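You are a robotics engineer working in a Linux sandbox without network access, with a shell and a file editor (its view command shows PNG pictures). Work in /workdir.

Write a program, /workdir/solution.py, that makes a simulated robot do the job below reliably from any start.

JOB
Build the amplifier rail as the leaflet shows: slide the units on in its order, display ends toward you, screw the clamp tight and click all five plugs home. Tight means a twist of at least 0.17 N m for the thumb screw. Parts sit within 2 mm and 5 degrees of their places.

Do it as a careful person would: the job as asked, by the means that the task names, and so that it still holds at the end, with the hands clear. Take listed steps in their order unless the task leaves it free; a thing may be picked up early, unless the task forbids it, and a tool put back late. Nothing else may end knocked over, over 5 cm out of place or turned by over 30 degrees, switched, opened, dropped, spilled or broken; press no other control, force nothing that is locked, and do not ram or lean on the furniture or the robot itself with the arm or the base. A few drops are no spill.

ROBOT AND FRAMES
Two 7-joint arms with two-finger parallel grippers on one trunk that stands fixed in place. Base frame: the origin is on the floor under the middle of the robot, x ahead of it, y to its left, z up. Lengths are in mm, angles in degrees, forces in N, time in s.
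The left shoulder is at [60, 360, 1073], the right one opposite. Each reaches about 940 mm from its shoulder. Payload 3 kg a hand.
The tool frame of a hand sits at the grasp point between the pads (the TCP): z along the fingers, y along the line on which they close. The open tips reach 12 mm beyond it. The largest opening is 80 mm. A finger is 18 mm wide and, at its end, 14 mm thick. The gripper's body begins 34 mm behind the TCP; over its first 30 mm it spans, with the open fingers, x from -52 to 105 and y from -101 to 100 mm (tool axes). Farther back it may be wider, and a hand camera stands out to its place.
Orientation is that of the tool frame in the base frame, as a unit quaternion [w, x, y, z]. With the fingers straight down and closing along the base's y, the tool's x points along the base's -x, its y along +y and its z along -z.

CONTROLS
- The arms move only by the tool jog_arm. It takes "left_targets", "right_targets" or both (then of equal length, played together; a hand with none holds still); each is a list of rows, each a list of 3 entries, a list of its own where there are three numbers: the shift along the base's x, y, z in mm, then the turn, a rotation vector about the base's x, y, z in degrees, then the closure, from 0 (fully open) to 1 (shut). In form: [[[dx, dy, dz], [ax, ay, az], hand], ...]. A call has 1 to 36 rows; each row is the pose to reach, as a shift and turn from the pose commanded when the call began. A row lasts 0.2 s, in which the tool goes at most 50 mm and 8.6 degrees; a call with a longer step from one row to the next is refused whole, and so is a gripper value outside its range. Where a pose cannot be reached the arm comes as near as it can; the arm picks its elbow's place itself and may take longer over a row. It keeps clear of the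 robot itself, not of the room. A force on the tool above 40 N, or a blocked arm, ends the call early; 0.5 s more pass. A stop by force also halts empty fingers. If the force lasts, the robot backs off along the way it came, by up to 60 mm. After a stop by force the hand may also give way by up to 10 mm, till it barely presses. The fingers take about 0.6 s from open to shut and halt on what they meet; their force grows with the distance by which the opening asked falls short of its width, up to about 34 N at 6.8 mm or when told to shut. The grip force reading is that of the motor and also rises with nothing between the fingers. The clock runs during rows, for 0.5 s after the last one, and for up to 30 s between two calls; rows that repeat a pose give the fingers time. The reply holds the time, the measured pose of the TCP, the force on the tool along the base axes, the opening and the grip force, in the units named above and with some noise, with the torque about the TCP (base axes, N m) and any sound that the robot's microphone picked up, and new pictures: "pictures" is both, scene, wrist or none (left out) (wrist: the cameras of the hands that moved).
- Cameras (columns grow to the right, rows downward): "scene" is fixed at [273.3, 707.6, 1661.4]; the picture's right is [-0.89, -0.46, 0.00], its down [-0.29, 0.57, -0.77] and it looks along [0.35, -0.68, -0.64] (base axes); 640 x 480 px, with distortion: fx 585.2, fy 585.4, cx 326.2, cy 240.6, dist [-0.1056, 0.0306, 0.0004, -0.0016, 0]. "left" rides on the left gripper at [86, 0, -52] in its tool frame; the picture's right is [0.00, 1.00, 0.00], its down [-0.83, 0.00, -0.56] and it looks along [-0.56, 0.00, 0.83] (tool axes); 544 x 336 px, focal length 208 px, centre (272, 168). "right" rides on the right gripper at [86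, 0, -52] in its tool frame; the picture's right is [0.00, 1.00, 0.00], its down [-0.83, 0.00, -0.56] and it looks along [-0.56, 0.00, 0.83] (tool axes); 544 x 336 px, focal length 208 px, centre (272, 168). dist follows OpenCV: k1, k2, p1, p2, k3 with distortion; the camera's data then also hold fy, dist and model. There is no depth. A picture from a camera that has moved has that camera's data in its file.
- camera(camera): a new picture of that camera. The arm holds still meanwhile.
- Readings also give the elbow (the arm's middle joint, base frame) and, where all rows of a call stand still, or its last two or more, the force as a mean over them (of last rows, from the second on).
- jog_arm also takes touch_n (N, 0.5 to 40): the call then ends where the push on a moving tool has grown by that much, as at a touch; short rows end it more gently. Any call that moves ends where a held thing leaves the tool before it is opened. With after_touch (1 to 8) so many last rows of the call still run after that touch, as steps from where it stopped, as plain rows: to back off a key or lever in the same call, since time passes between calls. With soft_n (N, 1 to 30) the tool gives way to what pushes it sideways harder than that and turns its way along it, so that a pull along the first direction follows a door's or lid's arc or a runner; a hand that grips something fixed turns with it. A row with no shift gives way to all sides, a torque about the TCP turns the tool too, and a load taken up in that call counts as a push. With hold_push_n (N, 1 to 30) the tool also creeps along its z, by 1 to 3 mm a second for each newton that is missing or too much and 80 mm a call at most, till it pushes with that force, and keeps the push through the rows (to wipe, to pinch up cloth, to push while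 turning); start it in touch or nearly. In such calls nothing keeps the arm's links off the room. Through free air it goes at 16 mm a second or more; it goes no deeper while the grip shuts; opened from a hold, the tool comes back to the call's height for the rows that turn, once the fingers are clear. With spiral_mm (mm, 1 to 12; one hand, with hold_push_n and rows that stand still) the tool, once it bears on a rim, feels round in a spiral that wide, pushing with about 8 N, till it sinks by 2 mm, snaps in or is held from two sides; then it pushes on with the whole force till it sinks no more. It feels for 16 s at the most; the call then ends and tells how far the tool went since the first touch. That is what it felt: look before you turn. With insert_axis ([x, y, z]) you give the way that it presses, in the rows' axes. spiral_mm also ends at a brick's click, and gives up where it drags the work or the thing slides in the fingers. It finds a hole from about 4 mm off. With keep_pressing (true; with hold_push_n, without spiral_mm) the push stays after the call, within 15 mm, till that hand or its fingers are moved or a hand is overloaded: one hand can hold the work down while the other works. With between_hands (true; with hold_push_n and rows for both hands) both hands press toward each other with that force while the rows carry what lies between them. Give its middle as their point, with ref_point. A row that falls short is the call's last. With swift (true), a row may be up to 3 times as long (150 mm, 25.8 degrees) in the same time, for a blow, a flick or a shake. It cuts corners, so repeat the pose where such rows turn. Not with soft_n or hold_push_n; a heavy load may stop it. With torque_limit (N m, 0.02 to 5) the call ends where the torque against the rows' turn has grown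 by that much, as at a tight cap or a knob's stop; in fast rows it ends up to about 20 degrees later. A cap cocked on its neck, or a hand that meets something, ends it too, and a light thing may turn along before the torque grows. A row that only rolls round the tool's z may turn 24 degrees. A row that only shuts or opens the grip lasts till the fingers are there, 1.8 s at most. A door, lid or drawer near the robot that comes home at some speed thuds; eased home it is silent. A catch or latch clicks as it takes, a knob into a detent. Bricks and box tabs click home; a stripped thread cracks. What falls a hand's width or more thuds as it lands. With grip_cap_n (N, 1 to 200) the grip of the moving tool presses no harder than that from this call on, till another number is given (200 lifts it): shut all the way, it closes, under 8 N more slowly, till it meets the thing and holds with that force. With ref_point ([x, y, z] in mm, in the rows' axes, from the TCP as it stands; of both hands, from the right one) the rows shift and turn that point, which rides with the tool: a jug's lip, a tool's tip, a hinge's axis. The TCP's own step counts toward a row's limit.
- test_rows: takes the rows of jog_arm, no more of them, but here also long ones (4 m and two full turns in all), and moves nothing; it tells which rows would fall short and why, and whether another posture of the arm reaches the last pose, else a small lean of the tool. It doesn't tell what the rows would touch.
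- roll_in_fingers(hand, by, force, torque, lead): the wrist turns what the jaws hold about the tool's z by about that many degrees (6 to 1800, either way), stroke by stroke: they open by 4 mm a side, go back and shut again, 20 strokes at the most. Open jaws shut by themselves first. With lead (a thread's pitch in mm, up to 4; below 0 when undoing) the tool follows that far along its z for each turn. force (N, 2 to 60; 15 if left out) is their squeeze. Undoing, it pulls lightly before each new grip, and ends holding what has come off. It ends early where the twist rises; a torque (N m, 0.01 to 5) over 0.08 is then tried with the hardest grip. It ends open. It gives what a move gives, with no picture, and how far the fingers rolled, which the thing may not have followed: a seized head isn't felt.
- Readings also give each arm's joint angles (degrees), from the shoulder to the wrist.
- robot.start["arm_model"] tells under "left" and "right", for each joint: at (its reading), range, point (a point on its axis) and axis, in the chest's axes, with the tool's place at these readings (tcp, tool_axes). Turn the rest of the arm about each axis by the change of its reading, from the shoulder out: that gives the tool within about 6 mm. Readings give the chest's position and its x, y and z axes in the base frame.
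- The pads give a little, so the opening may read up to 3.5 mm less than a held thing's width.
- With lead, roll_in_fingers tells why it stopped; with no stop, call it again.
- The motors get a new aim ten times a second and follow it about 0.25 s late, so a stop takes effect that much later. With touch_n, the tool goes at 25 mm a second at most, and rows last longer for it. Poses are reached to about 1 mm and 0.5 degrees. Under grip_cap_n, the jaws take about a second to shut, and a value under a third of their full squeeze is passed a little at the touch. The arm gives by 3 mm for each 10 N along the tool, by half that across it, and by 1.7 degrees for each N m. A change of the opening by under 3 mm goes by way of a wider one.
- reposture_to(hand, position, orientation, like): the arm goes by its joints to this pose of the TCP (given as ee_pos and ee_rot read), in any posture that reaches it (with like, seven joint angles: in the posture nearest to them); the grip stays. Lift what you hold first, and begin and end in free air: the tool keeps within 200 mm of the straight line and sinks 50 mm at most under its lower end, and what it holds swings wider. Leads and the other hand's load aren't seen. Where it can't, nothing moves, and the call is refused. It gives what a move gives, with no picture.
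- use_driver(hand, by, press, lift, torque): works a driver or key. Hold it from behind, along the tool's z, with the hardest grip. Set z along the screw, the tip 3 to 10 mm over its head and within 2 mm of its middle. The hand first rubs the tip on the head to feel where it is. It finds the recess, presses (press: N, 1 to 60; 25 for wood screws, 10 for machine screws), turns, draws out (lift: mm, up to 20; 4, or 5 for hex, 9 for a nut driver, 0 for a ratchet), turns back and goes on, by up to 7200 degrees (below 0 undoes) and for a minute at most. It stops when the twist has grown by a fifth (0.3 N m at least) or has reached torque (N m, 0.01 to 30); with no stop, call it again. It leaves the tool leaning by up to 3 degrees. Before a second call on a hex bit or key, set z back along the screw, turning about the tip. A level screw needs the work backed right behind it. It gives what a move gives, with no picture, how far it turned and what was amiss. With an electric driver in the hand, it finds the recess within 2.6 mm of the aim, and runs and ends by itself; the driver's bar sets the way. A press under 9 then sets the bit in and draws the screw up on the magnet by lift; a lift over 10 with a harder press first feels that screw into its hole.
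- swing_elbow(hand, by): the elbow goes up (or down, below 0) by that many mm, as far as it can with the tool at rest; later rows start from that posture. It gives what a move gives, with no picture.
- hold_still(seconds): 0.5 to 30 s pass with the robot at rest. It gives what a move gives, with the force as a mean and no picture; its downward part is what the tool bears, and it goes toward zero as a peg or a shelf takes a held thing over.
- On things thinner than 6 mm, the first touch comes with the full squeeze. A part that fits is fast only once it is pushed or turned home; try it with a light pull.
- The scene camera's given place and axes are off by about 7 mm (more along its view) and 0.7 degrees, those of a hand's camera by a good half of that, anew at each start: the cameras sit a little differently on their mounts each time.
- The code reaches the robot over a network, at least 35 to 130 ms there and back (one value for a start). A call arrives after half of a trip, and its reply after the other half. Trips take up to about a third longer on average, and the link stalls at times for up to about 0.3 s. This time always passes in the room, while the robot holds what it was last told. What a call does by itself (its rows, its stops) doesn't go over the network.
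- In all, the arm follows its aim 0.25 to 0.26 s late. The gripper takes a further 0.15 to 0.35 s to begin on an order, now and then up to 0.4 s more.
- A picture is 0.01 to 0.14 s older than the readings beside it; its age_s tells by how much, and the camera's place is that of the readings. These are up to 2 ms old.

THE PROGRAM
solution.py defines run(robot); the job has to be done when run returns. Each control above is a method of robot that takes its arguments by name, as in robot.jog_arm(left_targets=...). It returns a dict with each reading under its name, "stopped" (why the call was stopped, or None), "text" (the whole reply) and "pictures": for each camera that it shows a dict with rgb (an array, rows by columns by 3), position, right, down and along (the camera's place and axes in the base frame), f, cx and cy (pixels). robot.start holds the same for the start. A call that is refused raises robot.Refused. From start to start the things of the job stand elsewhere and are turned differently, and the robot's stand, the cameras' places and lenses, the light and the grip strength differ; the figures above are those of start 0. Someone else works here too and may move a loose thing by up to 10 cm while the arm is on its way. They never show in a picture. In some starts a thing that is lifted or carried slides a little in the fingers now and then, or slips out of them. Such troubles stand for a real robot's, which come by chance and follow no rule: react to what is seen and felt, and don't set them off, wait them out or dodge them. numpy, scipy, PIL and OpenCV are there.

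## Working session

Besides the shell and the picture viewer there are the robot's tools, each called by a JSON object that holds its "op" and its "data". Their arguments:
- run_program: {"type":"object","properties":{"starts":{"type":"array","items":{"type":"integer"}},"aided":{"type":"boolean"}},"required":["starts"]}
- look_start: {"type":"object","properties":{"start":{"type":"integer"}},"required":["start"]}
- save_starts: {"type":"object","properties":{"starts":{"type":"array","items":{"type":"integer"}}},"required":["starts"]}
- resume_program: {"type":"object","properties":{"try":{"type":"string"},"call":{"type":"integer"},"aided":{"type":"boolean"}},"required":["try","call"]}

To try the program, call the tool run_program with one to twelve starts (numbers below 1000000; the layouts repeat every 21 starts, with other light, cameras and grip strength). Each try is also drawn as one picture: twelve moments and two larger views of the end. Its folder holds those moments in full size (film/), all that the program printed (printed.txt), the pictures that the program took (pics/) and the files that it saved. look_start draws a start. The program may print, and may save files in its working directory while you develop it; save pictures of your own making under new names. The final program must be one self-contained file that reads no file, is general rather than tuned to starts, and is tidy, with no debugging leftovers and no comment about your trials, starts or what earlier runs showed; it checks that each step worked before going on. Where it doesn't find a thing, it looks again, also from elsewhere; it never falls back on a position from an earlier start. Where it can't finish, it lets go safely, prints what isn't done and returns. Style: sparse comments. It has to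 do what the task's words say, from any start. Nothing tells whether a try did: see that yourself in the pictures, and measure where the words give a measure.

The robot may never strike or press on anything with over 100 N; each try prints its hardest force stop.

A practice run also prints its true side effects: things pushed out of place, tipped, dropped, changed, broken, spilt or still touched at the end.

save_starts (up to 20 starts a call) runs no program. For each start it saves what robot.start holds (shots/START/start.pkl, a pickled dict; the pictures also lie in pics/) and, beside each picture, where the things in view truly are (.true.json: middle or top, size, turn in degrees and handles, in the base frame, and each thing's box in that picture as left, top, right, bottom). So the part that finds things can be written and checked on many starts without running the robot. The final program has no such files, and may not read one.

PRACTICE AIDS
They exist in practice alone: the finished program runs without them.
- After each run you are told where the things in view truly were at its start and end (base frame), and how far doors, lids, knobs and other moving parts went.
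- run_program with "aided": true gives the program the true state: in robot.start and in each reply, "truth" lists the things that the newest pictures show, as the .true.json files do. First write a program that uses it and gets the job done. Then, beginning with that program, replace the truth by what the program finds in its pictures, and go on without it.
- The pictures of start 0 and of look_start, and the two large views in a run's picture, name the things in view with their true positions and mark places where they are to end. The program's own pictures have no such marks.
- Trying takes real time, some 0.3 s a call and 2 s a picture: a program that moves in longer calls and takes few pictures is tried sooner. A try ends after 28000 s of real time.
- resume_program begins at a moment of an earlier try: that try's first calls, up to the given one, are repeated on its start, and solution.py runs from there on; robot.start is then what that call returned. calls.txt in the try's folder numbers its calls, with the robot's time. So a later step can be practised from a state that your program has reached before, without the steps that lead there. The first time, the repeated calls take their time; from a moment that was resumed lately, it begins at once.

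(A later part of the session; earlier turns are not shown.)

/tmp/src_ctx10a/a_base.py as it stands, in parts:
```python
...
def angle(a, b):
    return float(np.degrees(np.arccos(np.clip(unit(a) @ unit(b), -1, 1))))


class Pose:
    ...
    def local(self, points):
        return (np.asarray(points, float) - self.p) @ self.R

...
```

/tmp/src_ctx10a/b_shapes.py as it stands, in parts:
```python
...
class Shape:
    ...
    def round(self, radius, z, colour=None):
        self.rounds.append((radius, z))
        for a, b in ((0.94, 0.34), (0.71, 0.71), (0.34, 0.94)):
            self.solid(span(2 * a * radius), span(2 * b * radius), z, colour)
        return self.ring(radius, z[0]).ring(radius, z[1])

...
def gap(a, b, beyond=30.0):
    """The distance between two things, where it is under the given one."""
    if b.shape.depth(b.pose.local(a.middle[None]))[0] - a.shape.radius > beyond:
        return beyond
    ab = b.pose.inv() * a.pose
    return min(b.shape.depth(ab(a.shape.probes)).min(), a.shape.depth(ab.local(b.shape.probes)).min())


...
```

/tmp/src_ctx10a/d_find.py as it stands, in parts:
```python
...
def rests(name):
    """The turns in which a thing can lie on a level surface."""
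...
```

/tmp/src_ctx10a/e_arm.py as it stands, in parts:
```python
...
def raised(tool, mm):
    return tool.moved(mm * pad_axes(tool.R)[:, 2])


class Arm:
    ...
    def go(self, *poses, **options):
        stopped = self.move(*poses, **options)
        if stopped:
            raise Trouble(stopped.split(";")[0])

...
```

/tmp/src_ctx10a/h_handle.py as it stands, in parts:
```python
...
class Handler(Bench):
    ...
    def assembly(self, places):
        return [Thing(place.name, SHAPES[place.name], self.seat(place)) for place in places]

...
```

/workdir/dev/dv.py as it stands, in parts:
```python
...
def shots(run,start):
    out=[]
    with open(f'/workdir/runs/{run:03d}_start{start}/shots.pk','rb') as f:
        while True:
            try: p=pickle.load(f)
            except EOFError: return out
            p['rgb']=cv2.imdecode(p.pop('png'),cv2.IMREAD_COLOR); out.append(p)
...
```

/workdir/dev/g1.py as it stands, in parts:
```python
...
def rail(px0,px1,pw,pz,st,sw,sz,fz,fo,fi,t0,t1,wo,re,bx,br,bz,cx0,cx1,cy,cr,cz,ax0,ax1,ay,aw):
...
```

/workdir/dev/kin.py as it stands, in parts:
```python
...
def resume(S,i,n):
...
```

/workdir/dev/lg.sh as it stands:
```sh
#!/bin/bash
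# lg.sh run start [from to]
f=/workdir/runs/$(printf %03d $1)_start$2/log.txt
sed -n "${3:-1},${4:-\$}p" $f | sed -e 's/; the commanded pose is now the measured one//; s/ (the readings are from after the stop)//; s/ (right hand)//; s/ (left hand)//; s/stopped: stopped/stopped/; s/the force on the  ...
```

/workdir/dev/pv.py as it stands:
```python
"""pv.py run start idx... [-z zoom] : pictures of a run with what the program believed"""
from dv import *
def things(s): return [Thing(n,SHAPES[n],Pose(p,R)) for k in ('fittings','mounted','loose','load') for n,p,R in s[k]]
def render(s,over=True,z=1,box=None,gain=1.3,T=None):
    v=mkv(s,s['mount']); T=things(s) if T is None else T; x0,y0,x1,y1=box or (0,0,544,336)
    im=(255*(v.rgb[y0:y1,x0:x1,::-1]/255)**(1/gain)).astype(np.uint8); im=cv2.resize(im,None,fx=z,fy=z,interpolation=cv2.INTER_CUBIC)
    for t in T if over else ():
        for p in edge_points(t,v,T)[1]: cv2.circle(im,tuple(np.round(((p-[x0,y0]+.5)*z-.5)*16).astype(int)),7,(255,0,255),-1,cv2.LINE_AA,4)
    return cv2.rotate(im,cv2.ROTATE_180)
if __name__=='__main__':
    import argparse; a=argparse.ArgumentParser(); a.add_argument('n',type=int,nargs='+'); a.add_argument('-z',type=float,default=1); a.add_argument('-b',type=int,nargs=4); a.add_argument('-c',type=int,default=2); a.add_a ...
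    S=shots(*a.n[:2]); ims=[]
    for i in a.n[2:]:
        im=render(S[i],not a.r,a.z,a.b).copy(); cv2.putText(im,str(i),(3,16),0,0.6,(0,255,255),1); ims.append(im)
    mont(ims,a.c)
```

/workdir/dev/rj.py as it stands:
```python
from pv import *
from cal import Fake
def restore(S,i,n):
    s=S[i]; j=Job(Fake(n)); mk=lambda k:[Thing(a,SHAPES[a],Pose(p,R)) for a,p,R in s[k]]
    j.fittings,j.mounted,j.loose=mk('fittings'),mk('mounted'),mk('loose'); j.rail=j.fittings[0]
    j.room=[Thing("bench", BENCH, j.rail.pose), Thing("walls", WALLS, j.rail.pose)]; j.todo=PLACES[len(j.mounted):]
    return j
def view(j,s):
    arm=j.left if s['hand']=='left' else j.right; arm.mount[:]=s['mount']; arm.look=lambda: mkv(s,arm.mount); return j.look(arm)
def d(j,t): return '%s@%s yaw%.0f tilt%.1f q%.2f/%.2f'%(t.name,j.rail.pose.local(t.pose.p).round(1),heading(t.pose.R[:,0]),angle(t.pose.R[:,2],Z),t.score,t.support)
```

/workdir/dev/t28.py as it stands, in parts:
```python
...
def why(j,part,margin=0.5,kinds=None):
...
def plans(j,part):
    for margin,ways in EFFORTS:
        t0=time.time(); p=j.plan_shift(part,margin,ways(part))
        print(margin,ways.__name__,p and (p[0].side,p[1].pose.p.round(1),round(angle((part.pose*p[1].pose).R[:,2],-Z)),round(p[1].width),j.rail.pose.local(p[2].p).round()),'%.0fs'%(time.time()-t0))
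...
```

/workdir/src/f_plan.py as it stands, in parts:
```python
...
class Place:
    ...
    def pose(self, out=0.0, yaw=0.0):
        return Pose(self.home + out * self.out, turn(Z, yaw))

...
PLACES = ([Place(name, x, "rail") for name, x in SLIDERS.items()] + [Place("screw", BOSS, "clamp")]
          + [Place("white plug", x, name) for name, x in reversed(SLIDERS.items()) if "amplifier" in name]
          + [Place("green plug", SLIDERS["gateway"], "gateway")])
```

{"op": "run_program", "data": {"starts": [2029,2018,2034,2035,2016,2024,2032,2036,2030,2021,2025,2027]}}

```text
start 2029: the program ran to its end; ended at 1264 s after 623 calls; force stops 0; side effects: none; picture: runs/033_start2029/film.png
truly, at the start (base frame, mm): gateway unit middle [584.0, -341.0, 758.0], turned 116.0 degrees; rail amplifier middle [612.0, -630.0, 759.0], turned -166.0 degrees; rail amplifier middle [838.0, -532.0, 759.0], turned 154.0 degrees; rail amplifier middle [617.0, -436.0, 759.0], turned 176.0 degrees; rail amplifier middle [799.0, -231.0, 759.0], turned -18.0 degrees; end unit middle [615.0, -259.0, 758.0], turned -99.0 degrees; end clamp middle [700.0, -505.0, 750.0], turned -65.0 degrees; terminal plug middle [571.0, -136.0, 752.0], turned -66.0 degrees; amplifier plug middle [605.0, -220.0, 752.0], turned 24.0 degrees; amplifier plug middle [758.0, -191.0, 758.0], turned -166.0 degrees; amplifier plug middle [736.0, -362.0, 745.0], turned 168.0 degrees; amplifier plug middle [692.0, -277.0, 758.0], turned 48.0 degrees; thumb screw middle [815.0, 71.0, 748.0], turned -151.0 degrees; plug board middle [715.0, 2.0, 753.0], turned -90.0 degrees
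truly, at the end (base frame, mm): gateway unit middle [725.0, -150.0, 773.0], turned -90.0 degrees; rail amplifier middle [725.0, -168.0, 774.0], turned -90.0 degrees; rail amplifier middle [725.0, -180.0, 774.0], turned -90.0 degrees; rail amplifier middle [725.0, -192.0, 774.0], turned -90.0 degrees; rail amplifier middle [725.0, -204.0, 774.0], turned -90.0 degrees; end unit middle [725.0, -216.0, 773.0], turned -90.0 degrees; end clamp middle [725.0, -231.0, 765.0], turned 90.0 degrees; terminal plug middle [749.0, -150.0, 795.0], turned -90.0 degrees; amplifier plug middle [749.0, -168.0, 796.0], turned 90.0 degrees; amplifier plug middle [747.0, -180.0, 795.0], turned -90.0 degrees; amplifier plug middle [748.0, -204.0, 795.0], turned -90.0 degrees; amplifier plug middle [748.0, -192.0, 795.0], turned 90.0 degrees; thumb screw middle [725.0, -231.0, 782.0], turned 104.0 degrees; blue work shorts middle [673.0, 565.0, 743.0]; amplifier rail leaflet middle [953.0, -246.0, 873.0], turned -94.0 degrees
Trying again: the clamp has slid in the fingers
The rail is built.
sim 1264 s, real 2304 s, cpu 171 s, 84 pics

start 2018: the program ran to its end; ended at 1249 s after 439 calls; force stops 0; side effects: none; picture: runs/033_start2018/film.png
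truly, at the start (base frame, mm): gateway unit middle [835.0, -383.0, 758.0], turned 87.0 degrees; rail amplifier middle [674.0, -266.0, 759.0], turned 113.0 degrees; rail amplifier middle [651.0, -74.0, 759.0], turned 97.0 degrees; rail amplifier middle [682.0, -152.0, 759.0], turned 116.0 degrees; rail amplifier middle [685.0, -376.0, 759.0], turned -106.0 degrees; end unit middle [838.0, -228.0, 758.0], turned 12.0 degrees; end clamp middle [725.0, -530.0, 750.0], turned 0.0 degrees; terminal plug middle [764.0, 218.0, 752.0], turned 26.0 degrees; amplifier plug middle [852.0, 74.0, 752.0], turned -14.0 degrees; amplifier plug middle [663.0, -21.0, 752.0], turned 89.0 degrees; amplifier plug middle [860.0, -35.0, 752.0], turned -88.0 degrees; amplifier plug middle [745.0, -174.0, 758.0], turned -71.0 degrees; thumb screw middle [658.0, 35.0, 751.0], turned -115.0 degrees; plug board middle [715.0, 104.0, 753.0], turned -100.0 degrees
truly, at the end (base frame, mm): gateway unit middle [775.0, -50.0, 773.0], turned -90.0 degrees; rail amplifier middle [775.0, -68.0, 774.0], turned -90.0 degrees; rail amplifier middle [775.0, -80.0, 774.0], turned -90.0 degrees; rail amplifier middle [775.0, -92.0, 774.0], turned -90.0 degrees; rail amplifier middle [775.0, -104.0, 774.0], turned -90.0 degrees; end unit middle [775.0, -116.0, 773.0], turned -90.0 degrees; end clamp middle [775.0, -131.0, 765.0], turned -90.0 degrees; terminal plug middle [764.0, 218.0, 752.0], turned 26.0 degrees; amplifier plug middle [670.0, -202.0, 752.0], turned 1.0 degrees; amplifier plug middle [663.0, -21.0, 752.0], turned 89.0 degrees; amplifier plug middle [805.0, -475.0, 752.0], turned 163.0 degrees; amplifier plug middle [640.0, -458.0, 752.0], turned -60.0 degrees; thumb screw middle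 [658.0, 35.0, 751.0], turned -115.0 degrees; blue work shorts middle [723.0, 665.0, 743.0]
Trying again: the screw cannot be gripped where it lies
Trying again: the screw cannot be gripped where it lies
Trying again: the screw cannot be gripped where it lies
Trying again: the screw cannot be gripped where it lies
Trying again: the screw cannot be gripped where it lies
Trying again: the screw cannot be gripped where it lies
Trying again: the screw cannot be gripped where it lies
Trying again: the screw cannot be gripped where it lies
Trying again: the screw cannot be gripped where it lies
Trying again: the screw cannot be gripped where it lies
Trying again: the screw cannot be gripped where it lies
Trying again: the screw cannot be gripped where it lies
Gave up: the screw cannot be gripped where it lies
Not done: screw in the clamp, white plug in the teal amplifier, white plug in the yellow amplifier, white plug in the red amplifier, white plug in the blue amplifier, green plug in the gateway
sim 1249 s, real 2871 s, cpu 1227 s, 108 pics

start 2034: the program ran to its end; ended at 1264 s after 612 calls; force stops 0; side effects: none; picture: runs/033_start2034/film.png
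truly, at the start (base frame, mm): gateway unit middle [715.0, -371.0, 758.0], turned 98.0 degrees; rail amplifier middle [842.0, -132.0, 759.0], turned 7.0 degrees; rail amplifier middle [639.0, -202.0, 759.0], turned -162.0 degrees; rail amplifier middle [701.0, -533.0, 759.0], turned -117.0 degrees; rail amplifier middle [652.0, -277.0, 759.0], turned -98.0 degrees; end unit middle [848.0, -388.0, 758.0], turned -93.0 degrees; end clamp middle [648.0, -460.0, 750.0], turned -79.0 degrees; terminal plug middle [687.0, -39.0, 752.0], turned 139.0 degrees; amplifier plug middle [867.0, 15.0, 752.0], turned 160.0 degrees; amplifier plug middle [755.0, -31.0, 745.0], turned 58.0 degrees; amplifier plug middle [689.0, -190.0, 752.0], turned -57.0 degrees; amplifier plug middle [671.0, 12.0, 752.0], turned 75.0 degrees; thumb screw middle [857.0, 85.0, 748.0], turned -26.0 degrees; plug board middle [765.0, 52.0, 753.0], turned -90.0 degrees
truly, at the end (base frame, mm): gateway unit middle [775.0, -100.0, 773.0], turned -90.0 degrees; rail amplifier middle [775.0, -118.0, 774.0], turned -90.0 degrees; rail amplifier middle [775.0, -131.0, 774.0], turned -90.0 degrees; rail amplifier middle [775.0, -143.0, 774.0], turned -90.0 degrees; rail amplifier middle [775.0, -155.0, 774.0], turned -90.0 degrees; end unit middle [775.0, -167.0, 773.0], turned -90.0 degrees; end clamp middle [775.0, -182.0, 765.0], turned -90.0 degrees; terminal plug middle [799.0, -100.0, 795.0], turned -90.0 degrees; amplifier plug middle [798.0, -155.0, 795.0], turned -90.0 degrees; amplifier plug middle [799.0, -131.0, 795.0], turned 90.0 degrees; amplifier plug middle [798.0, -118.0, 795.0], turned 89.0 degrees; amplifier plug middle [799.0, -143.0, 795.0], turned 89.0 degrees; thumb screw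 middle [775.0, -181.0, 782.0], turned -10.0 degrees; blue work shorts middle [723.0, 615.0, 743.0]; amplifier rail leaflet middle [995.0, -128.0, 873.0], turned -89.0 degrees
Trying again: the arm fell short
Trying again: the screw is not where it was
The rail is built.
sim 1264 s, real 1977 s, cpu 174 s, 87 pics

start 2035: the program ran to its end; ended at 1165 s after 544 calls; force stops 0; side effects: none; picture: runs/033_start2035/film.png
truly, at the start (base frame, mm): gateway unit middle [783.0, -608.0, 758.0], turned 124.0 degrees; rail amplifier middle [741.0, -431.0, 759.0], turned -21.0 degrees; rail amplifier middle [622.0, -335.0, 759.0], turned 84.0 degrees; rail amplifier middle [568.0, -588.0, 759.0], turned -31.0 degrees; rail amplifier middle [797.0, -463.0, 759.0], turned 13.0 degrees; end unit middle [730.0, -346.0, 758.0], turned 69.0 degrees; end clamp middle [718.0, -518.0, 750.0], turned -69.0 degrees; terminal plug middle [741.0, -95.0, 752.0], turned -173.0 degrees; amplifier plug middle [646.0, -76.0, 752.0], turned -38.0 degrees; amplifier plug middle [750.0, 80.0, 752.0], turned -95.0 degrees; amplifier plug middle [613.0, 88.0, 752.0], turned -78.0 degrees; amplifier plug middle [819.0, -160.0, 745.0], turned -47.0 degrees; thumb screw middle [791.0, -79.0, 748.0], turned 140.0 degrees
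truly, at the end (base frame, mm): gateway unit middle [725.0, -150.0, 773.0], turned -90.0 degrees; rail amplifier middle [725.0, -168.0, 774.0], turned -90.0 degrees; rail amplifier middle [725.0, -180.0, 774.0], turned -91.0 degrees; rail amplifier middle [725.0, -192.0, 774.0], turned -91.0 degrees; rail amplifier middle [725.0, -204.0, 774.0], turned -91.0 degrees; end unit middle [725.0, -216.0, 773.0], turned -91.0 degrees; end clamp middle [725.0, -231.0, 765.0], turned -91.0 degrees; terminal plug middle [748.0, -150.0, 795.0], turned 90.0 degrees; amplifier plug middle [748.0, -204.0, 795.0], turned 90.0 degrees; amplifier plug middle [748.0, -180.0, 795.0], turned -91.0 degrees; amplifier plug middle [749.0, -168.0, 795.0], turned -91.0 degrees; amplifier plug middle [748.0, -192.0, 795.0], turned 89.0 degrees; thumb screw middle [725.0, -231.0, 782.0], turned 100.0 degrees; blue work shorts middle [673.0, 565.0, 743.0]; amplifier rail leaflet middle [945.0, -280.0, 873.0], turned -88.0 degrees
Trying again: the green plug may lie the other way round
The rail is built.
sim 1165 s, real 2109 s, cpu 179 s, 82 pics

start 2016: the program ran to its end; ended at 1180 s after 574 calls; force stops 0; side effects: none; picture: runs/033_start2016/film.png
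truly, at the start (base frame, mm): gateway unit middle [698.0, -513.0, 758.0], turned 56.0 degrees; rail amplifier middle [574.0, -448.0, 759.0], turned 37.0 degrees; rail amplifier middle [801.0, -195.0, 759.0], turned 39.0 degrees; rail amplifier middle [677.0, -297.0, 759.0], turned -104.0 degrees; rail amplifier middle [665.0, -382.0, 759.0], turned -168.0 degrees; end unit middle [908.0, -392.0, 758.0], turned -25.0 degrees; end clamp middle [757.0, -328.0, 750.0], turned -36.0 degrees; terminal plug middle [808.0, -8.0, 752.0], turned -25.0 degrees; amplifier plug middle [802.0, 110.0, 752.0], turned 46.0 degrees; amplifier plug middle [625.0, -51.0, 745.0], turned 47.0 degrees; amplifier plug middle [771.0, 4.0, 752.0], turned 133.0 degrees; amplifier plug middle [809.0, 178.0, 752.0], turned -121.0 degrees; thumb screw middle [594.0, 122.0, 748.0], turned -175.0 degrees; blue work shorts middle [673.0, 665.0, 743.0]
truly, at the end (base frame, mm): gateway unit middle [725.0, -50.0, 773.0], turned -90.0 degrees; rail amplifier middle [725.0, -68.0, 774.0], turned -90.0 degrees; rail amplifier middle [725.0, -81.0, 774.0], turned -90.0 degrees; rail amplifier middle [725.0, -93.0, 774.0], turned -90.0 degrees; rail amplifier middle [725.0, -105.0, 774.0], turned -90.0 degrees; end unit middle [725.0, -117.0, 773.0], turned -90.0 degrees; end clamp middle [725.0, -132.0, 765.0], turned -90.0 degrees; terminal plug middle [748.0, -50.0, 795.0], turned -89.0 degrees; amplifier plug middle [748.0, -81.0, 795.0], turned 90.0 degrees; amplifier plug middle [748.0, -105.0, 795.0], turned 89.0 degrees; amplifier plug middle [749.0, -93.0, 795.0], turned -89.0 degrees; amplifier plug middle [748.0, -68.0, 795.0], turned -90.0 degrees; thumb screw middle [725.0, -131.0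, 782.0], turned 107.0 degrees; blue work shorts middle [673.0, 665.0, 743.0]; amplifier rail leaflet middle [948.0, -112.0, 873.0], turned -90.0 degrees
The rail is built.
sim 1180 s, real 1888 s, cpu 162 s, 83 pics

start 2024: the program ran to its end; ended at 1115 s after 531 calls; force stops 0; side effects: none; picture: runs/033_start2024/film.png
truly, at the start (base frame, mm): gateway unit middle [836.0, -158.0, 758.0], turned 2.0 degrees; rail amplifier middle [622.0, -324.0, 759.0], turned 136.0 degrees; rail amplifier middle [776.0, -438.0, 759.0], turned 91.0 degrees; rail amplifier middle [642.0, -404.0, 759.0], turned 82.0 degrees; rail amplifier middle [635.0, -504.0, 759.0], turned -175.0 degrees; end unit middle [941.0, -393.0, 758.0], turned -17.0 degrees; end clamp middle [810.0, -301.0, 750.0], turned 66.0 degrees; terminal plug middle [666.0, -92.0, 752.0], turned 144.0 degrees; amplifier plug middle [678.0, 79.0, 752.0], turned 152.0 degrees; amplifier plug middle [667.0, -160.0, 752.0], turned 2.0 degrees; amplifier plug middle [688.0, 122.0, 745.0], turned -15.0 degrees; amplifier plug middle [664.0, -268.0, 752.0], turned 15.0 degrees; thumb screw middle [661.0, -51.0, 749.0], turned -146.0 degrees
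truly, at the end (base frame, mm): gateway unit middle [775.0, -50.0, 773.0], turned -90.0 degrees; rail amplifier middle [775.0, -68.0, 774.0], turned -90.0 degrees; rail amplifier middle [775.0, -80.0, 774.0], turned -90.0 degrees; rail amplifier middle [775.0, -92.0, 774.0], turned -90.0 degrees; rail amplifier middle [775.0, -104.0, 774.0], turned -90.0 degrees; end unit middle [775.0, -116.0, 773.0], turned -90.0 degrees; end clamp middle [775.0, -131.0, 765.0], turned 90.0 degrees; terminal plug middle [799.0, -50.0, 795.0], turned -90.0 degrees; amplifier plug middle [799.0, -80.0, 795.0], turned 89.0 degrees; amplifier plug middle [798.0, -104.0, 795.0], turned 90.0 degrees; amplifier plug middle [798.0, -68.0, 795.0], turned 90.0 degrees; amplifier plug middle [798.0, -92.0, 795.0], turned 90.0 degrees; thumb screw middle [775.0, -131.0, 782.0], turned 58.0 degrees; amplifier rail leaflet middle [1003.0, -121.0, 873.0], turned -88.0 degrees
Trying again: the end unit may lie the other way round
Trying again: the white plug may lie the other way round
The rail is built.
sim 1115 s, real 1786 s, cpu 142 s, 80 pics

start 2032: the program ran to its end; ended at 1252 s after 605 calls; force stops 0; side effects: none; picture: runs/033_start2032/film.png
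truly, at the start (base frame, mm): gateway unit middle [776.0, -452.0, 758.0], turned -66.0 degrees; rail amplifier middle [651.0, -280.0, 759.0], turned 160.0 degrees; rail amplifier middle [574.0, -419.0, 759.0], turned -115.0 degrees; rail amplifier middle [625.0, -535.0, 759.0], turned 24.0 degrees; rail amplifier middle [592.0, -83.0, 759.0], turned -118.0 degrees; end unit middle [869.0, -512.0, 758.0], turned -165.0 degrees; end clamp middle [636.0, -203.0, 750.0], turned -89.0 degrees; terminal plug middle [649.0, 175.0, 752.0], turned 41.0 degrees; amplifier plug middle [635.0, -23.0, 752.0], turned -118.0 degrees; amplifier plug middle [840.0, 97.0, 752.0], turned -25.0 degrees; amplifier plug middle [588.0, -145.0, 752.0], turned 26.0 degrees; amplifier plug middle [864.0, 31.0, 745.0], turned 47.0 degrees; thumb screw middle [762.0, -341.0, 748.0], turned -52.0 degrees; plug board middle [751.0, 61.0, 753.0], turned -90.0 degrees
truly, at the end (base frame, mm): gateway unit middle [725.0, -100.0, 773.0], turned -91.0 degrees; rail amplifier middle [725.0, -119.0, 774.0], turned -91.0 degrees; rail amplifier middle [725.0, -131.0, 774.0], turned -91.0 degrees; rail amplifier middle [725.0, -143.0, 774.0], turned -91.0 degrees; rail amplifier middle [725.0, -155.0, 774.0], turned -91.0 degrees; end unit middle [725.0, -167.0, 773.0], turned -91.0 degrees; end clamp middle [725.0, -181.0, 765.0], turned 90.0 degrees; terminal plug middle [748.0, -101.0, 795.0], turned 90.0 degrees; amplifier plug middle [749.0, -155.0, 795.0], turned -92.0 degrees; amplifier plug middle [748.0, -119.0, 795.0], turned 89.0 degrees; amplifier plug middle [748.0, -143.0, 795.0], turned 90.0 degrees; amplifier plug middle [748.0, -131.0, 795.0], turned -91.0 degrees; thumb screw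 middle [725.0, -181.0, 782.0], turned 106.0 degrees; blue work shorts middle [673.0, 615.0, 743.0]; amplifier rail leaflet middle [965.0, -172.0, 873.0], turned -93.0 degrees
Trying again: stopped in row 17 (right hand): the held thing left the tool
Trying again: the clamp may lie the other way round
Trying again: stopped in row 7 (right hand): the held thing left the tool
The rail is built.
sim 1252 s, real 1983 s, cpu 162 s, 93 pics

start 2036: the program ran to its end; ended at 1229 s after 576 calls; force stops 0; side effects: none; picture: runs/033_start2036/film.png
truly, at the start (base frame, mm): gateway unit middle [627.0, -184.0, 758.0], turned -91.0 degrees; rail amplifier middle [760.0, -411.0, 759.0], turned 110.0 degrees; rail amplifier middle [613.0, -347.0, 759.0], turned 89.0 degrees; rail amplifier middle [694.0, -493.0, 759.0], turned 33.0 degrees; rail amplifier middle [726.0, -327.0, 759.0], turned -5.0 degrees; end unit middle [595.0, -414.0, 758.0], turned -143.0 degrees; end clamp middle [938.0, -450.0, 750.0], turned -80.0 degrees; terminal plug middle [623.0, -136.0, 752.0], turned 180.0 degrees; amplifier plug middle [560.0, -119.0, 752.0], turned 159.0 degrees; amplifier plug middle [601.0, 114.0, 752.0], turned 51.0 degrees; amplifier plug middle [567.0, -54.0, 752.0], turned -55.0 degrees; amplifier plug middle [667.0, -128.0, 752.0], turned -111.0 degrees; thumb screw middle [779.0, 33.0, 748.0], turned 177.0 degrees; plug board middle [669.0, 61.0, 753.0], turned -57.0 degrees
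truly, at the end (base frame, mm): gateway unit middle [725.0, -100.0, 773.0], turned -90.0 degrees; rail amplifier middle [725.0, -118.0, 774.0], turned -90.0 degrees; rail amplifier middle [725.0, -130.0, 774.0], turned -90.0 degrees; rail amplifier middle [725.0, -142.0, 774.0], turned -90.0 degrees; rail amplifier middle [725.0, -154.0, 774.0], turned -90.0 degrees; end unit middle [725.0, -166.0, 773.0], turned -90.0 degrees; end clamp middle [725.0, -181.0, 765.0], turned -90.0 degrees; terminal plug middle [748.0, -100.0, 795.0], turned -90.0 degrees; amplifier plug middle [749.0, -130.0, 795.0], turned 90.0 degrees; amplifier plug middle [748.0, -118.0, 795.0], turned 90.0 degrees; amplifier plug middle [748.0, -142.0, 795.0], turned 90.0 degrees; amplifier plug middle [748.0, -154.0, 795.0], turned 90.0 degrees; thumb screw middle [725.0, -181.0, 782.0], turned -69.0 degrees
Trying again: stopped in row 9 (right hand): the held thing left the tool
Trying again: the screw is not where it was
Trying again: the arm fell short
The rail is built.
sim 1229 s, real 2301 s, cpu 200 s, 86 pics

start 2030: the program ran to its end; ended at 1198 s after 585 calls; force stops 0; side effects: none; picture: runs/033_start2030/film.png
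truly, at the start (base frame, mm): gateway unit middle [632.0, -238.0, 758.0], turned 128.0 degrees; rail amplifier middle [800.0, -362.0, 759.0], turned 110.0 degrees; rail amplifier middle [702.0, -80.0, 759.0], turned -148.0 degrees; rail amplifier middle [655.0, -461.0, 759.0], turned 137.0 degrees; rail amplifier middle [672.0, -376.0, 759.0], turned -87.0 degrees; end unit middle [776.0, -478.0, 758.0], turned 142.0 degrees; end clamp middle [766.0, -294.0, 750.0], turned 25.0 degrees; terminal plug middle [748.0, 187.0, 746.0], turned 26.0 degrees; amplifier plug middle [735.0, 10.0, 752.0], turned -128.0 degrees; amplifier plug middle [643.0, -23.0, 752.0], turned -54.0 degrees; amplifier plug middle [602.0, 185.0, 752.0], turned -68.0 degrees; amplifier plug middle [835.0, -232.0, 752.0], turned -62.0 degrees; thumb screw middle [741.0, -174.0, 754.0], turned -151.0 degrees; plug board middle [661.0, 118.0, 753.0], turned -82.0 degrees
truly, at the end (base frame, mm): gateway unit middle [775.0, -51.0, 773.0], turned -90.0 degrees; rail amplifier middle [775.0, -69.0, 774.0], turned -90.0 degrees; rail amplifier middle [775.0, -81.0, 774.0], turned -90.0 degrees; rail amplifier middle [775.0, -93.0, 774.0], turned -90.0 degrees; rail amplifier middle [775.0, -105.0, 774.0], turned -90.0 degrees; end unit middle [775.0, -117.0, 773.0], turned -90.0 degrees; end clamp middle [775.0, -132.0, 765.0], turned -90.0 degrees; terminal plug middle [798.0, -51.0, 795.0], turned 90.0 degrees; amplifier plug middle [798.0, -105.0, 795.0], turned 90.0 degrees; amplifier plug middle [798.0, -93.0, 795.0], turned 89.0 degrees; amplifier plug middle [798.0, -69.0, 795.0], turned -91.0 degrees; amplifier plug middle [798.0, -81.0, 795.0], turned -90.0 degrees; thumb screw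 middle [775.0, -131.0, 782.0], turned 117.0 degrees; blue work shorts middle [723.0, 665.0, 743.0]; amplifier rail leaflet middle [1000.0, -168.0, 873.0], turned -89.0 degrees
Trying again: the green plug is not where it was
Trying again: the arm fell short
The rail is built.
sim 1198 s, real 1959 s, cpu 189 s, 84 pics

start 2021: the program ran to its end; ended at 1101 s after 533 calls; force stops 0; side effects: none; picture: runs/033_start2021/film.png
truly, at the start (base frame, mm): gateway unit middle [619.0, -457.0, 758.0], turned 48.0 degrees; rail amplifier middle [607.0, -199.0, 759.0], turned 83.0 degrees; rail amplifier middle [940.0, -487.0, 759.0], turned 166.0 degrees; rail amplifier middle [644.0, -341.0, 759.0], turned -65.0 degrees; rail amplifier middle [616.0, -271.0, 759.0], turned 154.0 degrees; end unit middle [739.0, -352.0, 758.0], turned -66.0 degrees; end clamp middle [693.0, -513.0, 750.0], turned 4.0 degrees; terminal plug middle [724.0, -220.0, 769.0], turned -108.0 degrees; amplifier plug middle [812.0, 56.0, 752.0], turned 68.0 degrees; amplifier plug middle [629.0, 106.0, 752.0], turned -166.0 degrees; amplifier plug middle [764.0, 156.0, 752.0], turned -43.0 degrees; amplifier plug middle [607.0, 8.0, 752.0], turned 179.0 degrees; thumb screw middle [774.0, -285.0, 748.0], turned 60.0 degrees; plug board middle [715.0, 52.0, 753.0], turned -90.0 degrees
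truly, at the end (base frame, mm): gateway unit middle [725.0, -100.0, 773.0], turned -90.0 degrees; rail amplifier middle [725.0, -118.0, 774.0], turned -90.0 degrees; rail amplifier middle [725.0, -130.0, 774.0], turned -90.0 degrees; rail amplifier middle [725.0, -142.0, 774.0], turned -90.0 degrees; rail amplifier middle [725.0, -154.0, 774.0], turned -90.0 degrees; end unit middle [725.0, -166.0, 773.0], turned -90.0 degrees; end clamp middle [725.0, -181.0, 765.0], turned -90.0 degrees; terminal plug middle [748.0, -100.0, 795.0], turned -89.0 degrees; amplifier plug middle [747.0, -142.0, 795.0], turned -90.0 degrees; amplifier plug middle [747.0, -130.0, 795.0], turned -90.0 degrees; amplifier plug middle [748.0, -118.0, 795.0], turned 90.0 degrees; amplifier plug middle [747.0, -154.0, 795.0], turned -90.0 degrees; thumb screw middle [725.0, -181.0, 782.0], turned 134.0 degrees
The rail is built.
sim 1101 s, real 1913 s, cpu 171 s, 75 pics

start 2025: the program ran to its end; ended at 1263 s after 580 calls; force stops 0; side effects: none; picture: runs/033_start2025/film.png
truly, at the start (base frame, mm): gateway unit middle [616.0, -177.0, 758.0], turned 48.0 degrees; rail amplifier middle [648.0, -626.0, 759.0], turned 15.0 degrees; rail amplifier middle [734.0, -399.0, 759.0], turned 2.0 degrees; rail amplifier middle [656.0, -426.0, 759.0], turned 18.0 degrees; rail amplifier middle [797.0, -621.0, 759.0], turned -11.0 degrees; end unit middle [646.0, -310.0, 758.0], turned 143.0 degrees; end clamp middle [587.0, -400.0, 750.0], turned 122.0 degrees; terminal plug middle [690.0, 119.0, 752.0], turned -27.0 degrees; amplifier plug middle [771.0, -185.0, 758.0], turned 148.0 degrees; amplifier plug middle [739.0, -93.0, 745.0], turned -75.0 degrees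; amplifier plug middle [754.0, -336.0, 752.0], turned -24.0 degrees; amplifier plug middle [657.0, 107.0, 752.0], turned -23.0 degrees; thumb screw middle [781.0, -257.0, 751.0], turned 120.0 degrees; plug board middle [739.0, -11.0, 753.0], turned -86.0 degrees
truly, at the end (base frame, mm): gateway unit middle [725.0, -150.0, 773.0], turned -90.0 degrees; rail amplifier middle [725.0, -168.0, 774.0], turned -90.0 degrees; rail amplifier middle [725.0, -180.0, 774.0], turned -90.0 degrees; rail amplifier middle [725.0, -192.0, 774.0], turned -90.0 degrees; rail amplifier middle [725.0, -204.0, 774.0], turned -90.0 degrees; end unit middle [725.0, -216.0, 773.0], turned -90.0 degrees; end clamp middle [725.0, -231.0, 765.0], turned -90.0 degrees; terminal plug middle [748.0, -150.0, 796.0], turned -91.0 degrees; amplifier plug middle [749.0, -192.0, 795.0], turned -90.0 degrees; amplifier plug middle [749.0, -204.0, 795.0], turned 90.0 degrees; amplifier plug middle [749.0, -180.0, 795.0], turned -91.0 degrees; amplifier plug middle [748.0, -168.0, 795.0], turned 90.0 degrees; thumb screw middle [725.0, -231.0, 782.0], turned 135.0 degrees; blue work shorts middle [673.0, 565.0, 743.0]; amplifier rail leaflet middle [952.0, -258.0, 873.0], turned -87.0 degrees
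Trying again: the white plug may lie the other way round
Trying again: the white plug is not where it was
The rail is built.
sim 1263 s, real 2103 s, cpu 207 s, 87 pics

start 2027: the program ran to its end; ended at 1122 s after 512 calls; force stops 0; side effects: none; picture: runs/033_start2027/film.png
truly, at the start (base frame, mm): gateway unit middle [583.0, -355.0, 758.0], turned 85.0 degrees; rail amplifier middle [563.0, -263.0, 759.0], turned 127.0 degrees; rail amplifier middle [674.0, -577.0, 759.0], turned -96.0 degrees; rail amplifier middle [672.0, -491.0, 759.0], turned 51.0 degrees; rail amplifier middle [784.0, -552.0, 759.0], turned 82.0 degrees; end unit middle [726.0, -375.0, 758.0], turned 9.0 degrees; end clamp middle [560.0, -464.0, 750.0], turned -122.0 degrees; terminal plug middle [755.0, 136.0, 752.0], turned 130.0 degrees; amplifier plug middle [701.0, -44.0, 752.0], turned 38.0 degrees; amplifier plug middle [609.0, -11.0, 752.0], turned 107.0 degrees; amplifier plug middle [684.0, -166.0, 758.0], turned 127.0 degrees; amplifier plug middle [622.0, -165.0, 752.0], turned -173.0 degrees; thumb screw middle [587.0, -74.0, 748.0], turned 31.0 degrees; plug board middle [764.0, -6.0, 753.0], turned -85.0 degrees
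truly, at the end (base frame, mm): gateway unit middle [725.0, -150.0, 773.0], turned -90.0 degrees; rail amplifier middle [725.0, -168.0, 774.0], turned -90.0 degrees; rail amplifier middle [725.0, -180.0, 774.0], turned -90.0 degrees; rail amplifier middle [725.0, -192.0, 774.0], turned -90.0 degrees; rail amplifier middle [725.0, -204.0, 774.0], turned -90.0 degrees; end unit middle [725.0, -216.0, 773.0], turned -90.0 degrees; end clamp middle [725.0, -231.0, 765.0], turned -90.0 degrees; terminal plug middle [748.0, -150.0, 795.0], turned 90.0 degrees; amplifier plug middle [749.0, -180.0, 795.0], turned 90.0 degrees; amplifier plug middle [749.0, -192.0, 795.0], turned -90.0 degrees; amplifier plug middle [749.0, -168.0, 795.0], turned -90.0 degrees; amplifier plug middle [748.0, -204.0, 795.0], turned -90.0 degrees; thumb screw middle [725.0, -231.0, 782.0], turned 104.0 degrees; blue work shorts middle [673.0, 565.0, 743.0]; amplifier rail leaflet middle [964.0, -318.0, 873.0], turned -90.0 degrees
The rail is built.
sim 1122 s, real 1798 s, cpu 160 s, 75 pics
```

```bash
cd /workdir/dev; for s in 2034 2036 2030; do echo == $s; W=230 ./lg.sh 33 $s | grep -B7 -m1 "fell short" ; done; echo; W=200 ./lg.sh 33 2018 | grep -n "screw" | head -24
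```

```text
== 2034
 682 hover right screw@[135.3 -152.7 8.8] yaw178 tilt79 q0.62/0.61 grip[-3.4 0. 51.7] z[0.56 0. -0.83] w23 3
 687 reposture [26.42 19.31 -13.07 119.87 6.36 41.48 -179.84]
 688 = None elbow [215.7 -544.5 605.7] [24. 19. -11. 120. 5. 42. -179.] 0s
 688 reposture [45.88 22.11 -33.11 119.55 17.59 43.01 -187.47]
 690 = None elbow [179. -552.6 600.1] [44. 22. -31. 120. 16. 43. -187.] 0s
 696 ELBOW right predicted [289. -324. 1303.] is [239.2 -231.4 1313.9] [-1. 32. 29. 139. 45. -43. -28.] [43. 28. -21. 144. 20. -32. 9.]
 698 > r [134.6 -174.7 110.1] load F [0.4 1.4 0.2] w 31.0 elbow 93.2 | right hand out of reach, approached as far as the arm can: row 4 (row 4: joint 6 at its end (1 is at the shoulder); short by 4.0 mm and 0.0 degrees)
 698 !! the arm fell short
== 2036
 983 pic 67
 983 = None [724.99 -87.91 740.] -89.99 0s
 983 seen_in white plug in the teal amplifier [view]
 983 = white plug@[66.6 23. 55.6] yaw-90 tilt0 q0.56/0.56 0s
 983 = 0.0 0s
 983 plug_in white plug in the yellow amplifier
 983 hover right white plug@[-34. -157.8 12.] yaw124 tilt0 q0.65/0.59 grip[-5. 0. 23.3] z[0. 0. -1.] w18 3
 990 !! the arm fell short
== 2030
 1106 over_hole green plug in the gateway 0
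 1109 pic 79
 1109 = view green plug@[12.6 22.2 75.9] yaw-90 tilt0 q0.00/0.66 grip[4.9 -0.1 25.7] z[-0.19 0.01 -0.98] w24 w 23.1 1s
 1109 = None [774.54 -38.19 740.] -89.94 0s
 1118 = None load [12.6 23. 53.7] 1s
 1121 > r [17.5 22.4 75.3] load [12.7 22.5 49.6] F [0.1 0.3 1.] w 23.1 elbow 163.0 | stopped in row 11: touch
 1129 over_hole green plug in the gateway 0
 1131 !! the arm fell short

19: screw@[-72.7 -116.2 10.2] yaw154 tilt84 q0.62/0.67
90: screw@[-72.7 -116.2 10.2] yaw154 tilt84 q0.62/0.67
99: 241 plan_shift screw@[-72.7 -116.2 10.2] yaw154 tilt84 q0.62/0.67 3
100: 241 plan_shift screw@[-72.7 -116.2 10.2] yaw154 tilt84 q0.62/0.67 1.5
101: 241 plan_shift screw@[-72.7 -116.2 10.2] yaw154 tilt84 q0.62/0.67 1.5
102: 241 plan_shift screw@[-72.7 -116.2 10.2] yaw154 tilt84 q0.62/0.67 0.5
103: 241 plan_shift screw@[-72.7 -116.2 10.2] yaw154 tilt84 q0.62/0.67 0.5
104: 241 plan_shift screw@[-72.7 -116.2 10.2] yaw154 tilt84 q0.62/0.67 0
105: 241 blockers screw@[-72.7 -116.2 10.2] yaw154 tilt84 q0.62/0.67
179: 464 plan_shift screw@[-72.6 -116.7 10.2] yaw154 tilt84 q0.62/0.67 3
180: 464 plan_shift screw@[-72.6 -116.7 10.2] yaw154 tilt84 q0.62/0.67 1.5
181: 464 plan_shift screw@[-72.6 -116.7 10.2] yaw154 tilt84 q0.62/0.67 1.5
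182: 464 plan_shift screw@[-72.6 -116.7 10.2] yaw154 tilt84 q0.62/0.67 0.5
183: 464 plan_shift screw@[-72.6 -116.7 10.2] yaw154 tilt84 q0.62/0.67 0.5
184: 464 plan_shift screw@[-72.6 -116.7 10.2] yaw154 tilt84 q0.62/0.67 0
185: 464 blockers screw@[-72.6 -116.7 10.2] yaw154 tilt84 q0.62/0.67
207: 536 plan_shift screw@[-72.8 -116.5 10.2] yaw154 tilt84 q0.62/0.67 3
208: 536 plan_shift screw@[-72.8 -116.5 10.2] yaw154 tilt84 q0.62/0.67 1.5
209: 536 plan_shift screw@[-72.8 -116.5 10.2] yaw154 tilt84 q0.62/0.67 1.5
210: 536 plan_shift screw@[-72.8 -116.5 10.2] yaw154 tilt84 q0.62/0.67 0.5
211: 536 plan_shift screw@[-72.8 -116.5 10.2] yaw154 tilt84 q0.62/0.67 0.5
212: 536 plan_shift screw@[-72.8 -116.5 10.2] yaw154 tilt84 q0.62/0.67 0
213: 536 blockers screw@[-72.8 -116.5 10.2] yaw154 tilt84 q0.62/0.67
276: 707 screw_tight screw in the clamp
```

```bash
cd /workdir/dev; export OMP_NUM_THREADS=1 OPENBLAS_NUM_THREADS=1; W=200 ./lg.sh 33 2018 1 26; W=200 ./lg.sh 33 2018 276 310; python pv.py 33 2018 58 59 60 61
```

```text
 0 survey 0
 21 reposture [6.49 47.31 13.29 71.66 -11.06 62.15 -129.36]
 23 = None elbow [271.3 -433.7 487.4] [6. 48. 14. 71. -12. 63. -129.] 0s
 26 reposture [7.61 32.29 -10.77 96.91 7.43 51.55 -146.16]
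 27 = None elbow [304.9 -479.5 560.7] [8. 32. -11. 97. 8. 51. -146.] 0s
 66 take_stock [view, view, view] [[564.09 995.42]
 [-631.3 277.35]]
 66 = None 
 rail@[76.4 0. 23.2] yaw-90 tilt0 q0.70/0.76
 leaflet@[21.1 217.1 123.6] yaw-96 tilt30 q0.00/0.46
 board@[-142.3 -59.6 13.] yaw-100 tilt0 q0.74/0.73
 gateway@[345.9 59.7 18.1] yaw87 tilt0 q0.53/0.58
 blue amplifier@[227.9 -101.5 18.8] yaw113 tilt0 q0.89/0.63
 red amplifier@[35.8 -123.8 18.8] yaw97 tilt0 q0.88/0.65
 yellow amplifier@[114.5 -93.4 18.8] yaw116 tilt0 q0.83/0.65
 teal amplifier@[338.3 -90.4 18.8] yaw-106 tilt0 q0.77/0.61
 end unit@[190.5 62.4 18.] yaw12 tilt0 q0.61/0.60
 clamp@[492.4 -49.9 10.] yaw-180 tilt0 q0.82/0.60
 screw@[-72.7 -116.2 10.2] yaw154 tilt84 q0.62/0.67
 green plug@[-256.1 -10.2 12.] yaw-153 tilt0 q0.79/0.63
 white plug@[-16.9 -111.3 12.] yaw88 tilt0 q0.63/0.58
 white plug@[136.2 -30.2 18.] yaw109 tilt0 q0.58/0.63
 white plug@[-3.2 85.3 12.] yaw92 tilt0 q0.58/0.58
 white plug@[-111.9 77.6 12.] yaw166 tilt0 q0.58/0.57 missing [] mounts [-1.27 -0.72 -4.24 -0.28 0.37 0.16] [-3.35 -0.77 2.86 0.05 -0.08 -0.18] 57s
 66 slide_on gateway on the rail
 66 plan_shift white plug@[136.2 -30.2 18.] yaw109 tilt0 q0.58/0.63 3
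 650 slide_on clamp on the rail
 650 hover right clamp@[492.3 -49.9 10.] yaw-180 tilt0 q0.82/0.60 grip[-5. 0. 17.] z[0. 0. -1.] w50 3
 654 reposture [50.43 65.41 -52.9 69.69 52.93 68.07 86.3]
 656 = None elbow [120.4 -471.7 418.6] [51. 66. -54. 69. 54. 69. 87.] 0s
 667 pic 46
 667 seen clamp@[492. -50.5 10.] yaw-180 tilt0 q0.82/0.66
 667 = [clamp@[492. -50.5 10.] yaw-180 tilt0 q0.82/0.66, view] 1s
 667 grasp right clamp@[492. -50.5 10.] yaw-180 tilt0 q0.82/0.60 grip[-5. 0. 17.] z[0. 0. -1.] w50
 676 = None w 49.6 F [-0.7 1. 0.7] 0s
 687 pic 47
 687 = view clamp@[147.2 -0.2 47.5] yaw90 tilt1 q0.82/0.73 grip[-4. 0.8 16.6] z[0.01 0. -1.] w50 w 49.6 1s
 687 = None [774.83 -38.36 740.] -89.97 0s
 687 set_on clamp on the rail 180
 694 > r [149.8 -0.6 31.7] load [145.9 0.2 15.1] F [0.2 -0.4 -0.9] w 49.6 elbow 212.0 | stopped in row 12: touch
 694 slide clamp on the rail
 703 > r [96.1 -0.1 32.] load [92.2 0.7 15.4] F [1.5 -0.8 0.] w 49.6 elbow 194.0 | stopped in row 24: touch
 707 confirm clamp on the rail
 707 pic 48
 707 = None [774.6 -38.27 740.] -89.97 0s
 707 seen_in clamp on the rail [view]
 707 = clamp@[93.1 -0.3 25.1] yaw-90 tilt0 q0.58/0.65 0s
 707 = 0.0 0s
 707 screw_tight screw in the clamp
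 707 stand_screw screw in the clamp
 707 blockers screw@[-72.8 -116.3 10.2] yaw154 tilt84 q0.62/0.67
 707 = [] 1s
 707 !! the screw cannot be gripped where it lies
 707 !! the screw cannot be gripped where it lies
 707 recover the screw cannot be gripped where it lies
 707 views_of [658.26 34.53 750.24]
 711 pic 49
 715 pic 50
```

View /workdir/v/a.png

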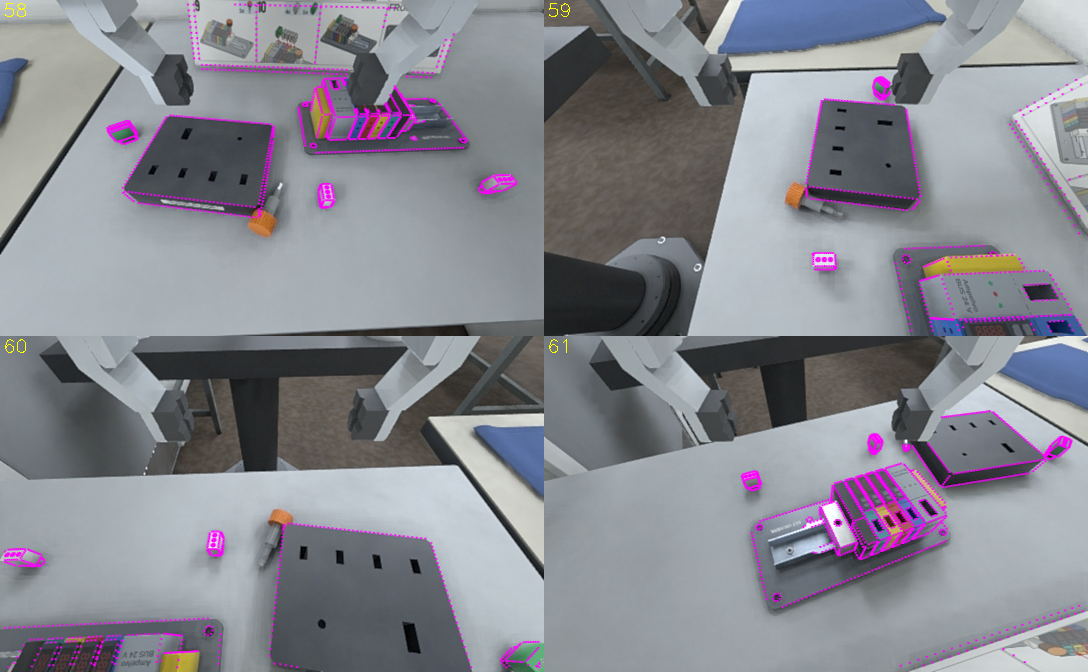

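```bash
cd /workdir/dev; export OMP_NUM_THREADS=1 OPENBLAS_NUM_THREADS=1; for rs in "31 86" "32 1010" "30 23" "29 23" "30 2" "28 2"; do [ -f /workdir/runs/0${rs% *}_start${rs#* }/log.txt ] && { echo == $rs; W=200 ./lg.sh $rs | grep -m1 "^ *screw@"; W=200 ./lg.sh $rs | grep -m1 "^ *board@"; W=200 ./lg.sh $rs | grep -A6 -m2 "grasp.* screw"; }; done; cat > t51.py <<'E'
from kin import *
from pv import shots
from t28 import why,plans
S=shots(33,2018); j,r=resume(S,48,2018); j.right.go(raised(j.right.aim,100)); j.mounted=j.assembly(PLACES[:7]); j.todo=PLACES[7:]
part=[p for p in j.loose if p.name=='screw'][0]
print([(t.name,j.rail.pose.local(t.middle).round(),round(gap(t,part,80),1)) for t in j.things if gap(t,part,80)<80], [round(angle(R[2],Z)) for R in rests('screw')])
if __name__=='__main__': why(j,part); plans(j,part)
E
timeout 500 python t51.py; grep -n -A22 "^def rests" ../src/*.py
```

```text
== 31 86
 screw@[-72.9 -116.9 10.5] yaw155 tilt85 q0.62/0.74
 board@[-142.5 -60.6 13.] yaw-100 tilt0 q0.76/0.71
 268 grasp right screw@[-72.4 -116.5 10.6] yaw155 tilt84 q0.62/0.74 grip[-10.7 0. 30.] z[1. -0. -0.1] w59 rough
 278 = None w 57.2 F [-0.3 -0.4 -0.6] 0s
 279 put_down right pose[-45. -121.6 3.1]
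 287 > r [-44.3 -149. 20.2] load [-45.1 -121.8 3.4] F [-0.3 -0.3 0.1] w 57.2 elbow 137.8 | stopped in row 8: touch
 291 views_of [625.22 6.98 748.8]
 293 pic 29
 297 pic 30
--
 750 grasp right screw@[-43.4 -147.9 8.8] yaw-168 tilt79 q0.57/0.54 grip[-3.4 0. 51.7] z[0.56 0. -0.83] w23
 760 = None w 23.0 F [-1. 0.2 0.7] 0s
 768 pic 64
 768 = view screw@[95.1 1. 87.6] yaw-60 tilt2 q0.57/0.51 grip[-4.1 -0.7 50.4] z[0.53 0. -0.85] w23 w 23.0 1s
 768 = None [775.73 -37.78 740.] -89.98 0s
 768 over_hole screw in the clamp 30
 773 pic 65
== 32 1010
 screw@[-73.1 -116.3 9.8] yaw154 tilt83 q0.59/0.63
 board@[-142.7 -59.7 13.] yaw-99 tilt0 q0.74/0.53
 252 grasp right screw@[-73.1 -116.2 10.] yaw155 tilt83 q0.59/0.63 grip[-11.1 0. 30.4] z[0.99 0. -0.12] w59 rough
 262 = None w 36.7 F [0.2 -0.6 -0.8] 0s
 263 put_down right pose[-44.9 -121.6 3.1]
 270 > r [-46.7 -149.2 24.9] load [-45.3 -121.6 7.3] F [0.4 -0.3 -1.] w 36.7 elbow 138.3 | stopped in row 3: touch
 274 views_of [624.85 7.12 748.8]
 276 pic 27
 280 pic 28
--
 812 grasp right screw@[-40.8 -135.7 8.8] yaw-172 tilt79 q0.60/0.60 grip[-3.4 0. 51.7] z[0.56 0. -0.83] w23
 821 = None w 23.4 F [-0.6 1.2 -0.7] 0s
 829 pic 59
 829 = view screw@[93.1 0.1 88.1] yaw-60 tilt1 q0.60/0.40 grip[-2.8 -0.5 48.6] z[0.57 0. -0.82] w23 w 23.2 1s
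 829 = None [775.06 -37.51 740.] -89.91 0s
 829 over_hole screw in the clamp 30
 834 pic 60
[('rail', array([76., -0., 23.]), np.float64(53.5)), ('board', array([-143.,  -60.,   13.]), np.float64(-0.1)), ('screw', array([ -73., -117.,   10.]), np.float64(-7.0)), ('white plug', array([ -17., -112.,   12.]), np.float64(37.5))] [79, 180]
  grips left 353 {'board': 267, 'rail': 30, 'reach': 56} 0.1 0.4
  grips right 353 {'board': 286, 'rail': 38, 'reach': 29} 0.1 0.4
  rough_grips left 8389 {'board': 4382, 'rail': 423, 'reach': 1947, 'white plug': 225, 'ok lean0': 288, 'ok lean15': 310, 'fits': 75, 'ok lean22': 220, 'gateway': 136, 'ok lean30': 172, 'ok lean35': 131, 'ok lean40': 57, 'ok lean45': 21, 'ok lean50': 2} 0.5 26.0
  rough_grips right 8389 {'board': 4314, 'rail': 243, 'reach': 2664, 'white plug': 189, 'ok lean0': 226, 'ok lean15': 247, 'fits': 63, 'ok lean22': 143, 'gateway': 48, 'ok lean30': 96, 'ok lean35': 94, 'ok lean40': 45, 'ok lean45': 15, 'ok lean50': 2} 0.5 19.3
3 grips None 1s
1.5 grips None 1s
1.5 rough_grips None 20s
0.5 grips None 1s
0.5 rough_grips None 24s
0 rough_grips None 25s
../src/d_find.py:136:def rests(name):
../src/d_find.py-137-    """The turns in which a thing can lie on a level surface."""
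../src/d_find.py-138-    if name == "screw":
../src/d_find.py-139-        return [turn(Y, 78.6), turn(Y, 180)]
../src/d_find.py-140-    if name in ("rail", "board", "leaflet"):
../src/d_find.py-141-        return [turn(X, -30 * (name == "leaflet"))]
../src/d_find.py-142-    return [turn(X, a) for a in (0, 90, 180, 270)] + [turn(Y, a) for a in (90, 270)]
../src/d_find.py-143-
../src/d_find.py-144-
../src/d_find.py-145-def drop(shape, R):
../src/d_find.py-146-    """The height of a shape's middle above the surface that it rests on."""
../src/d_find.py-147-    return -((shape.points - shape.middle) @ R[2]).min() if shape.size.max() < 200 else R[2] @ shape.middle
../src/d_find.py-148-
../src/d_find.py-149-
../src/d_find.py-150-def grid(*axes):
../src/d_find.py-151-    return np.stack(np.meshgrid(*axes, indexing="ij"), -1).reshape(-1, len(axes))
../src/d_find.py-152-
../src/d_find.py-153-
../src/d_find.py-154-def floor(points, things):
../src/d_find.py-155-    """The height of whatever lies under the points."""
../src/d_find.py-156-    top = np.full(len(points), TABLE)
../src/d_find.py-157-    for thing in things:
../src/d_find.py-158-        if thing.pose.R[2, 2] > 0.99:
```

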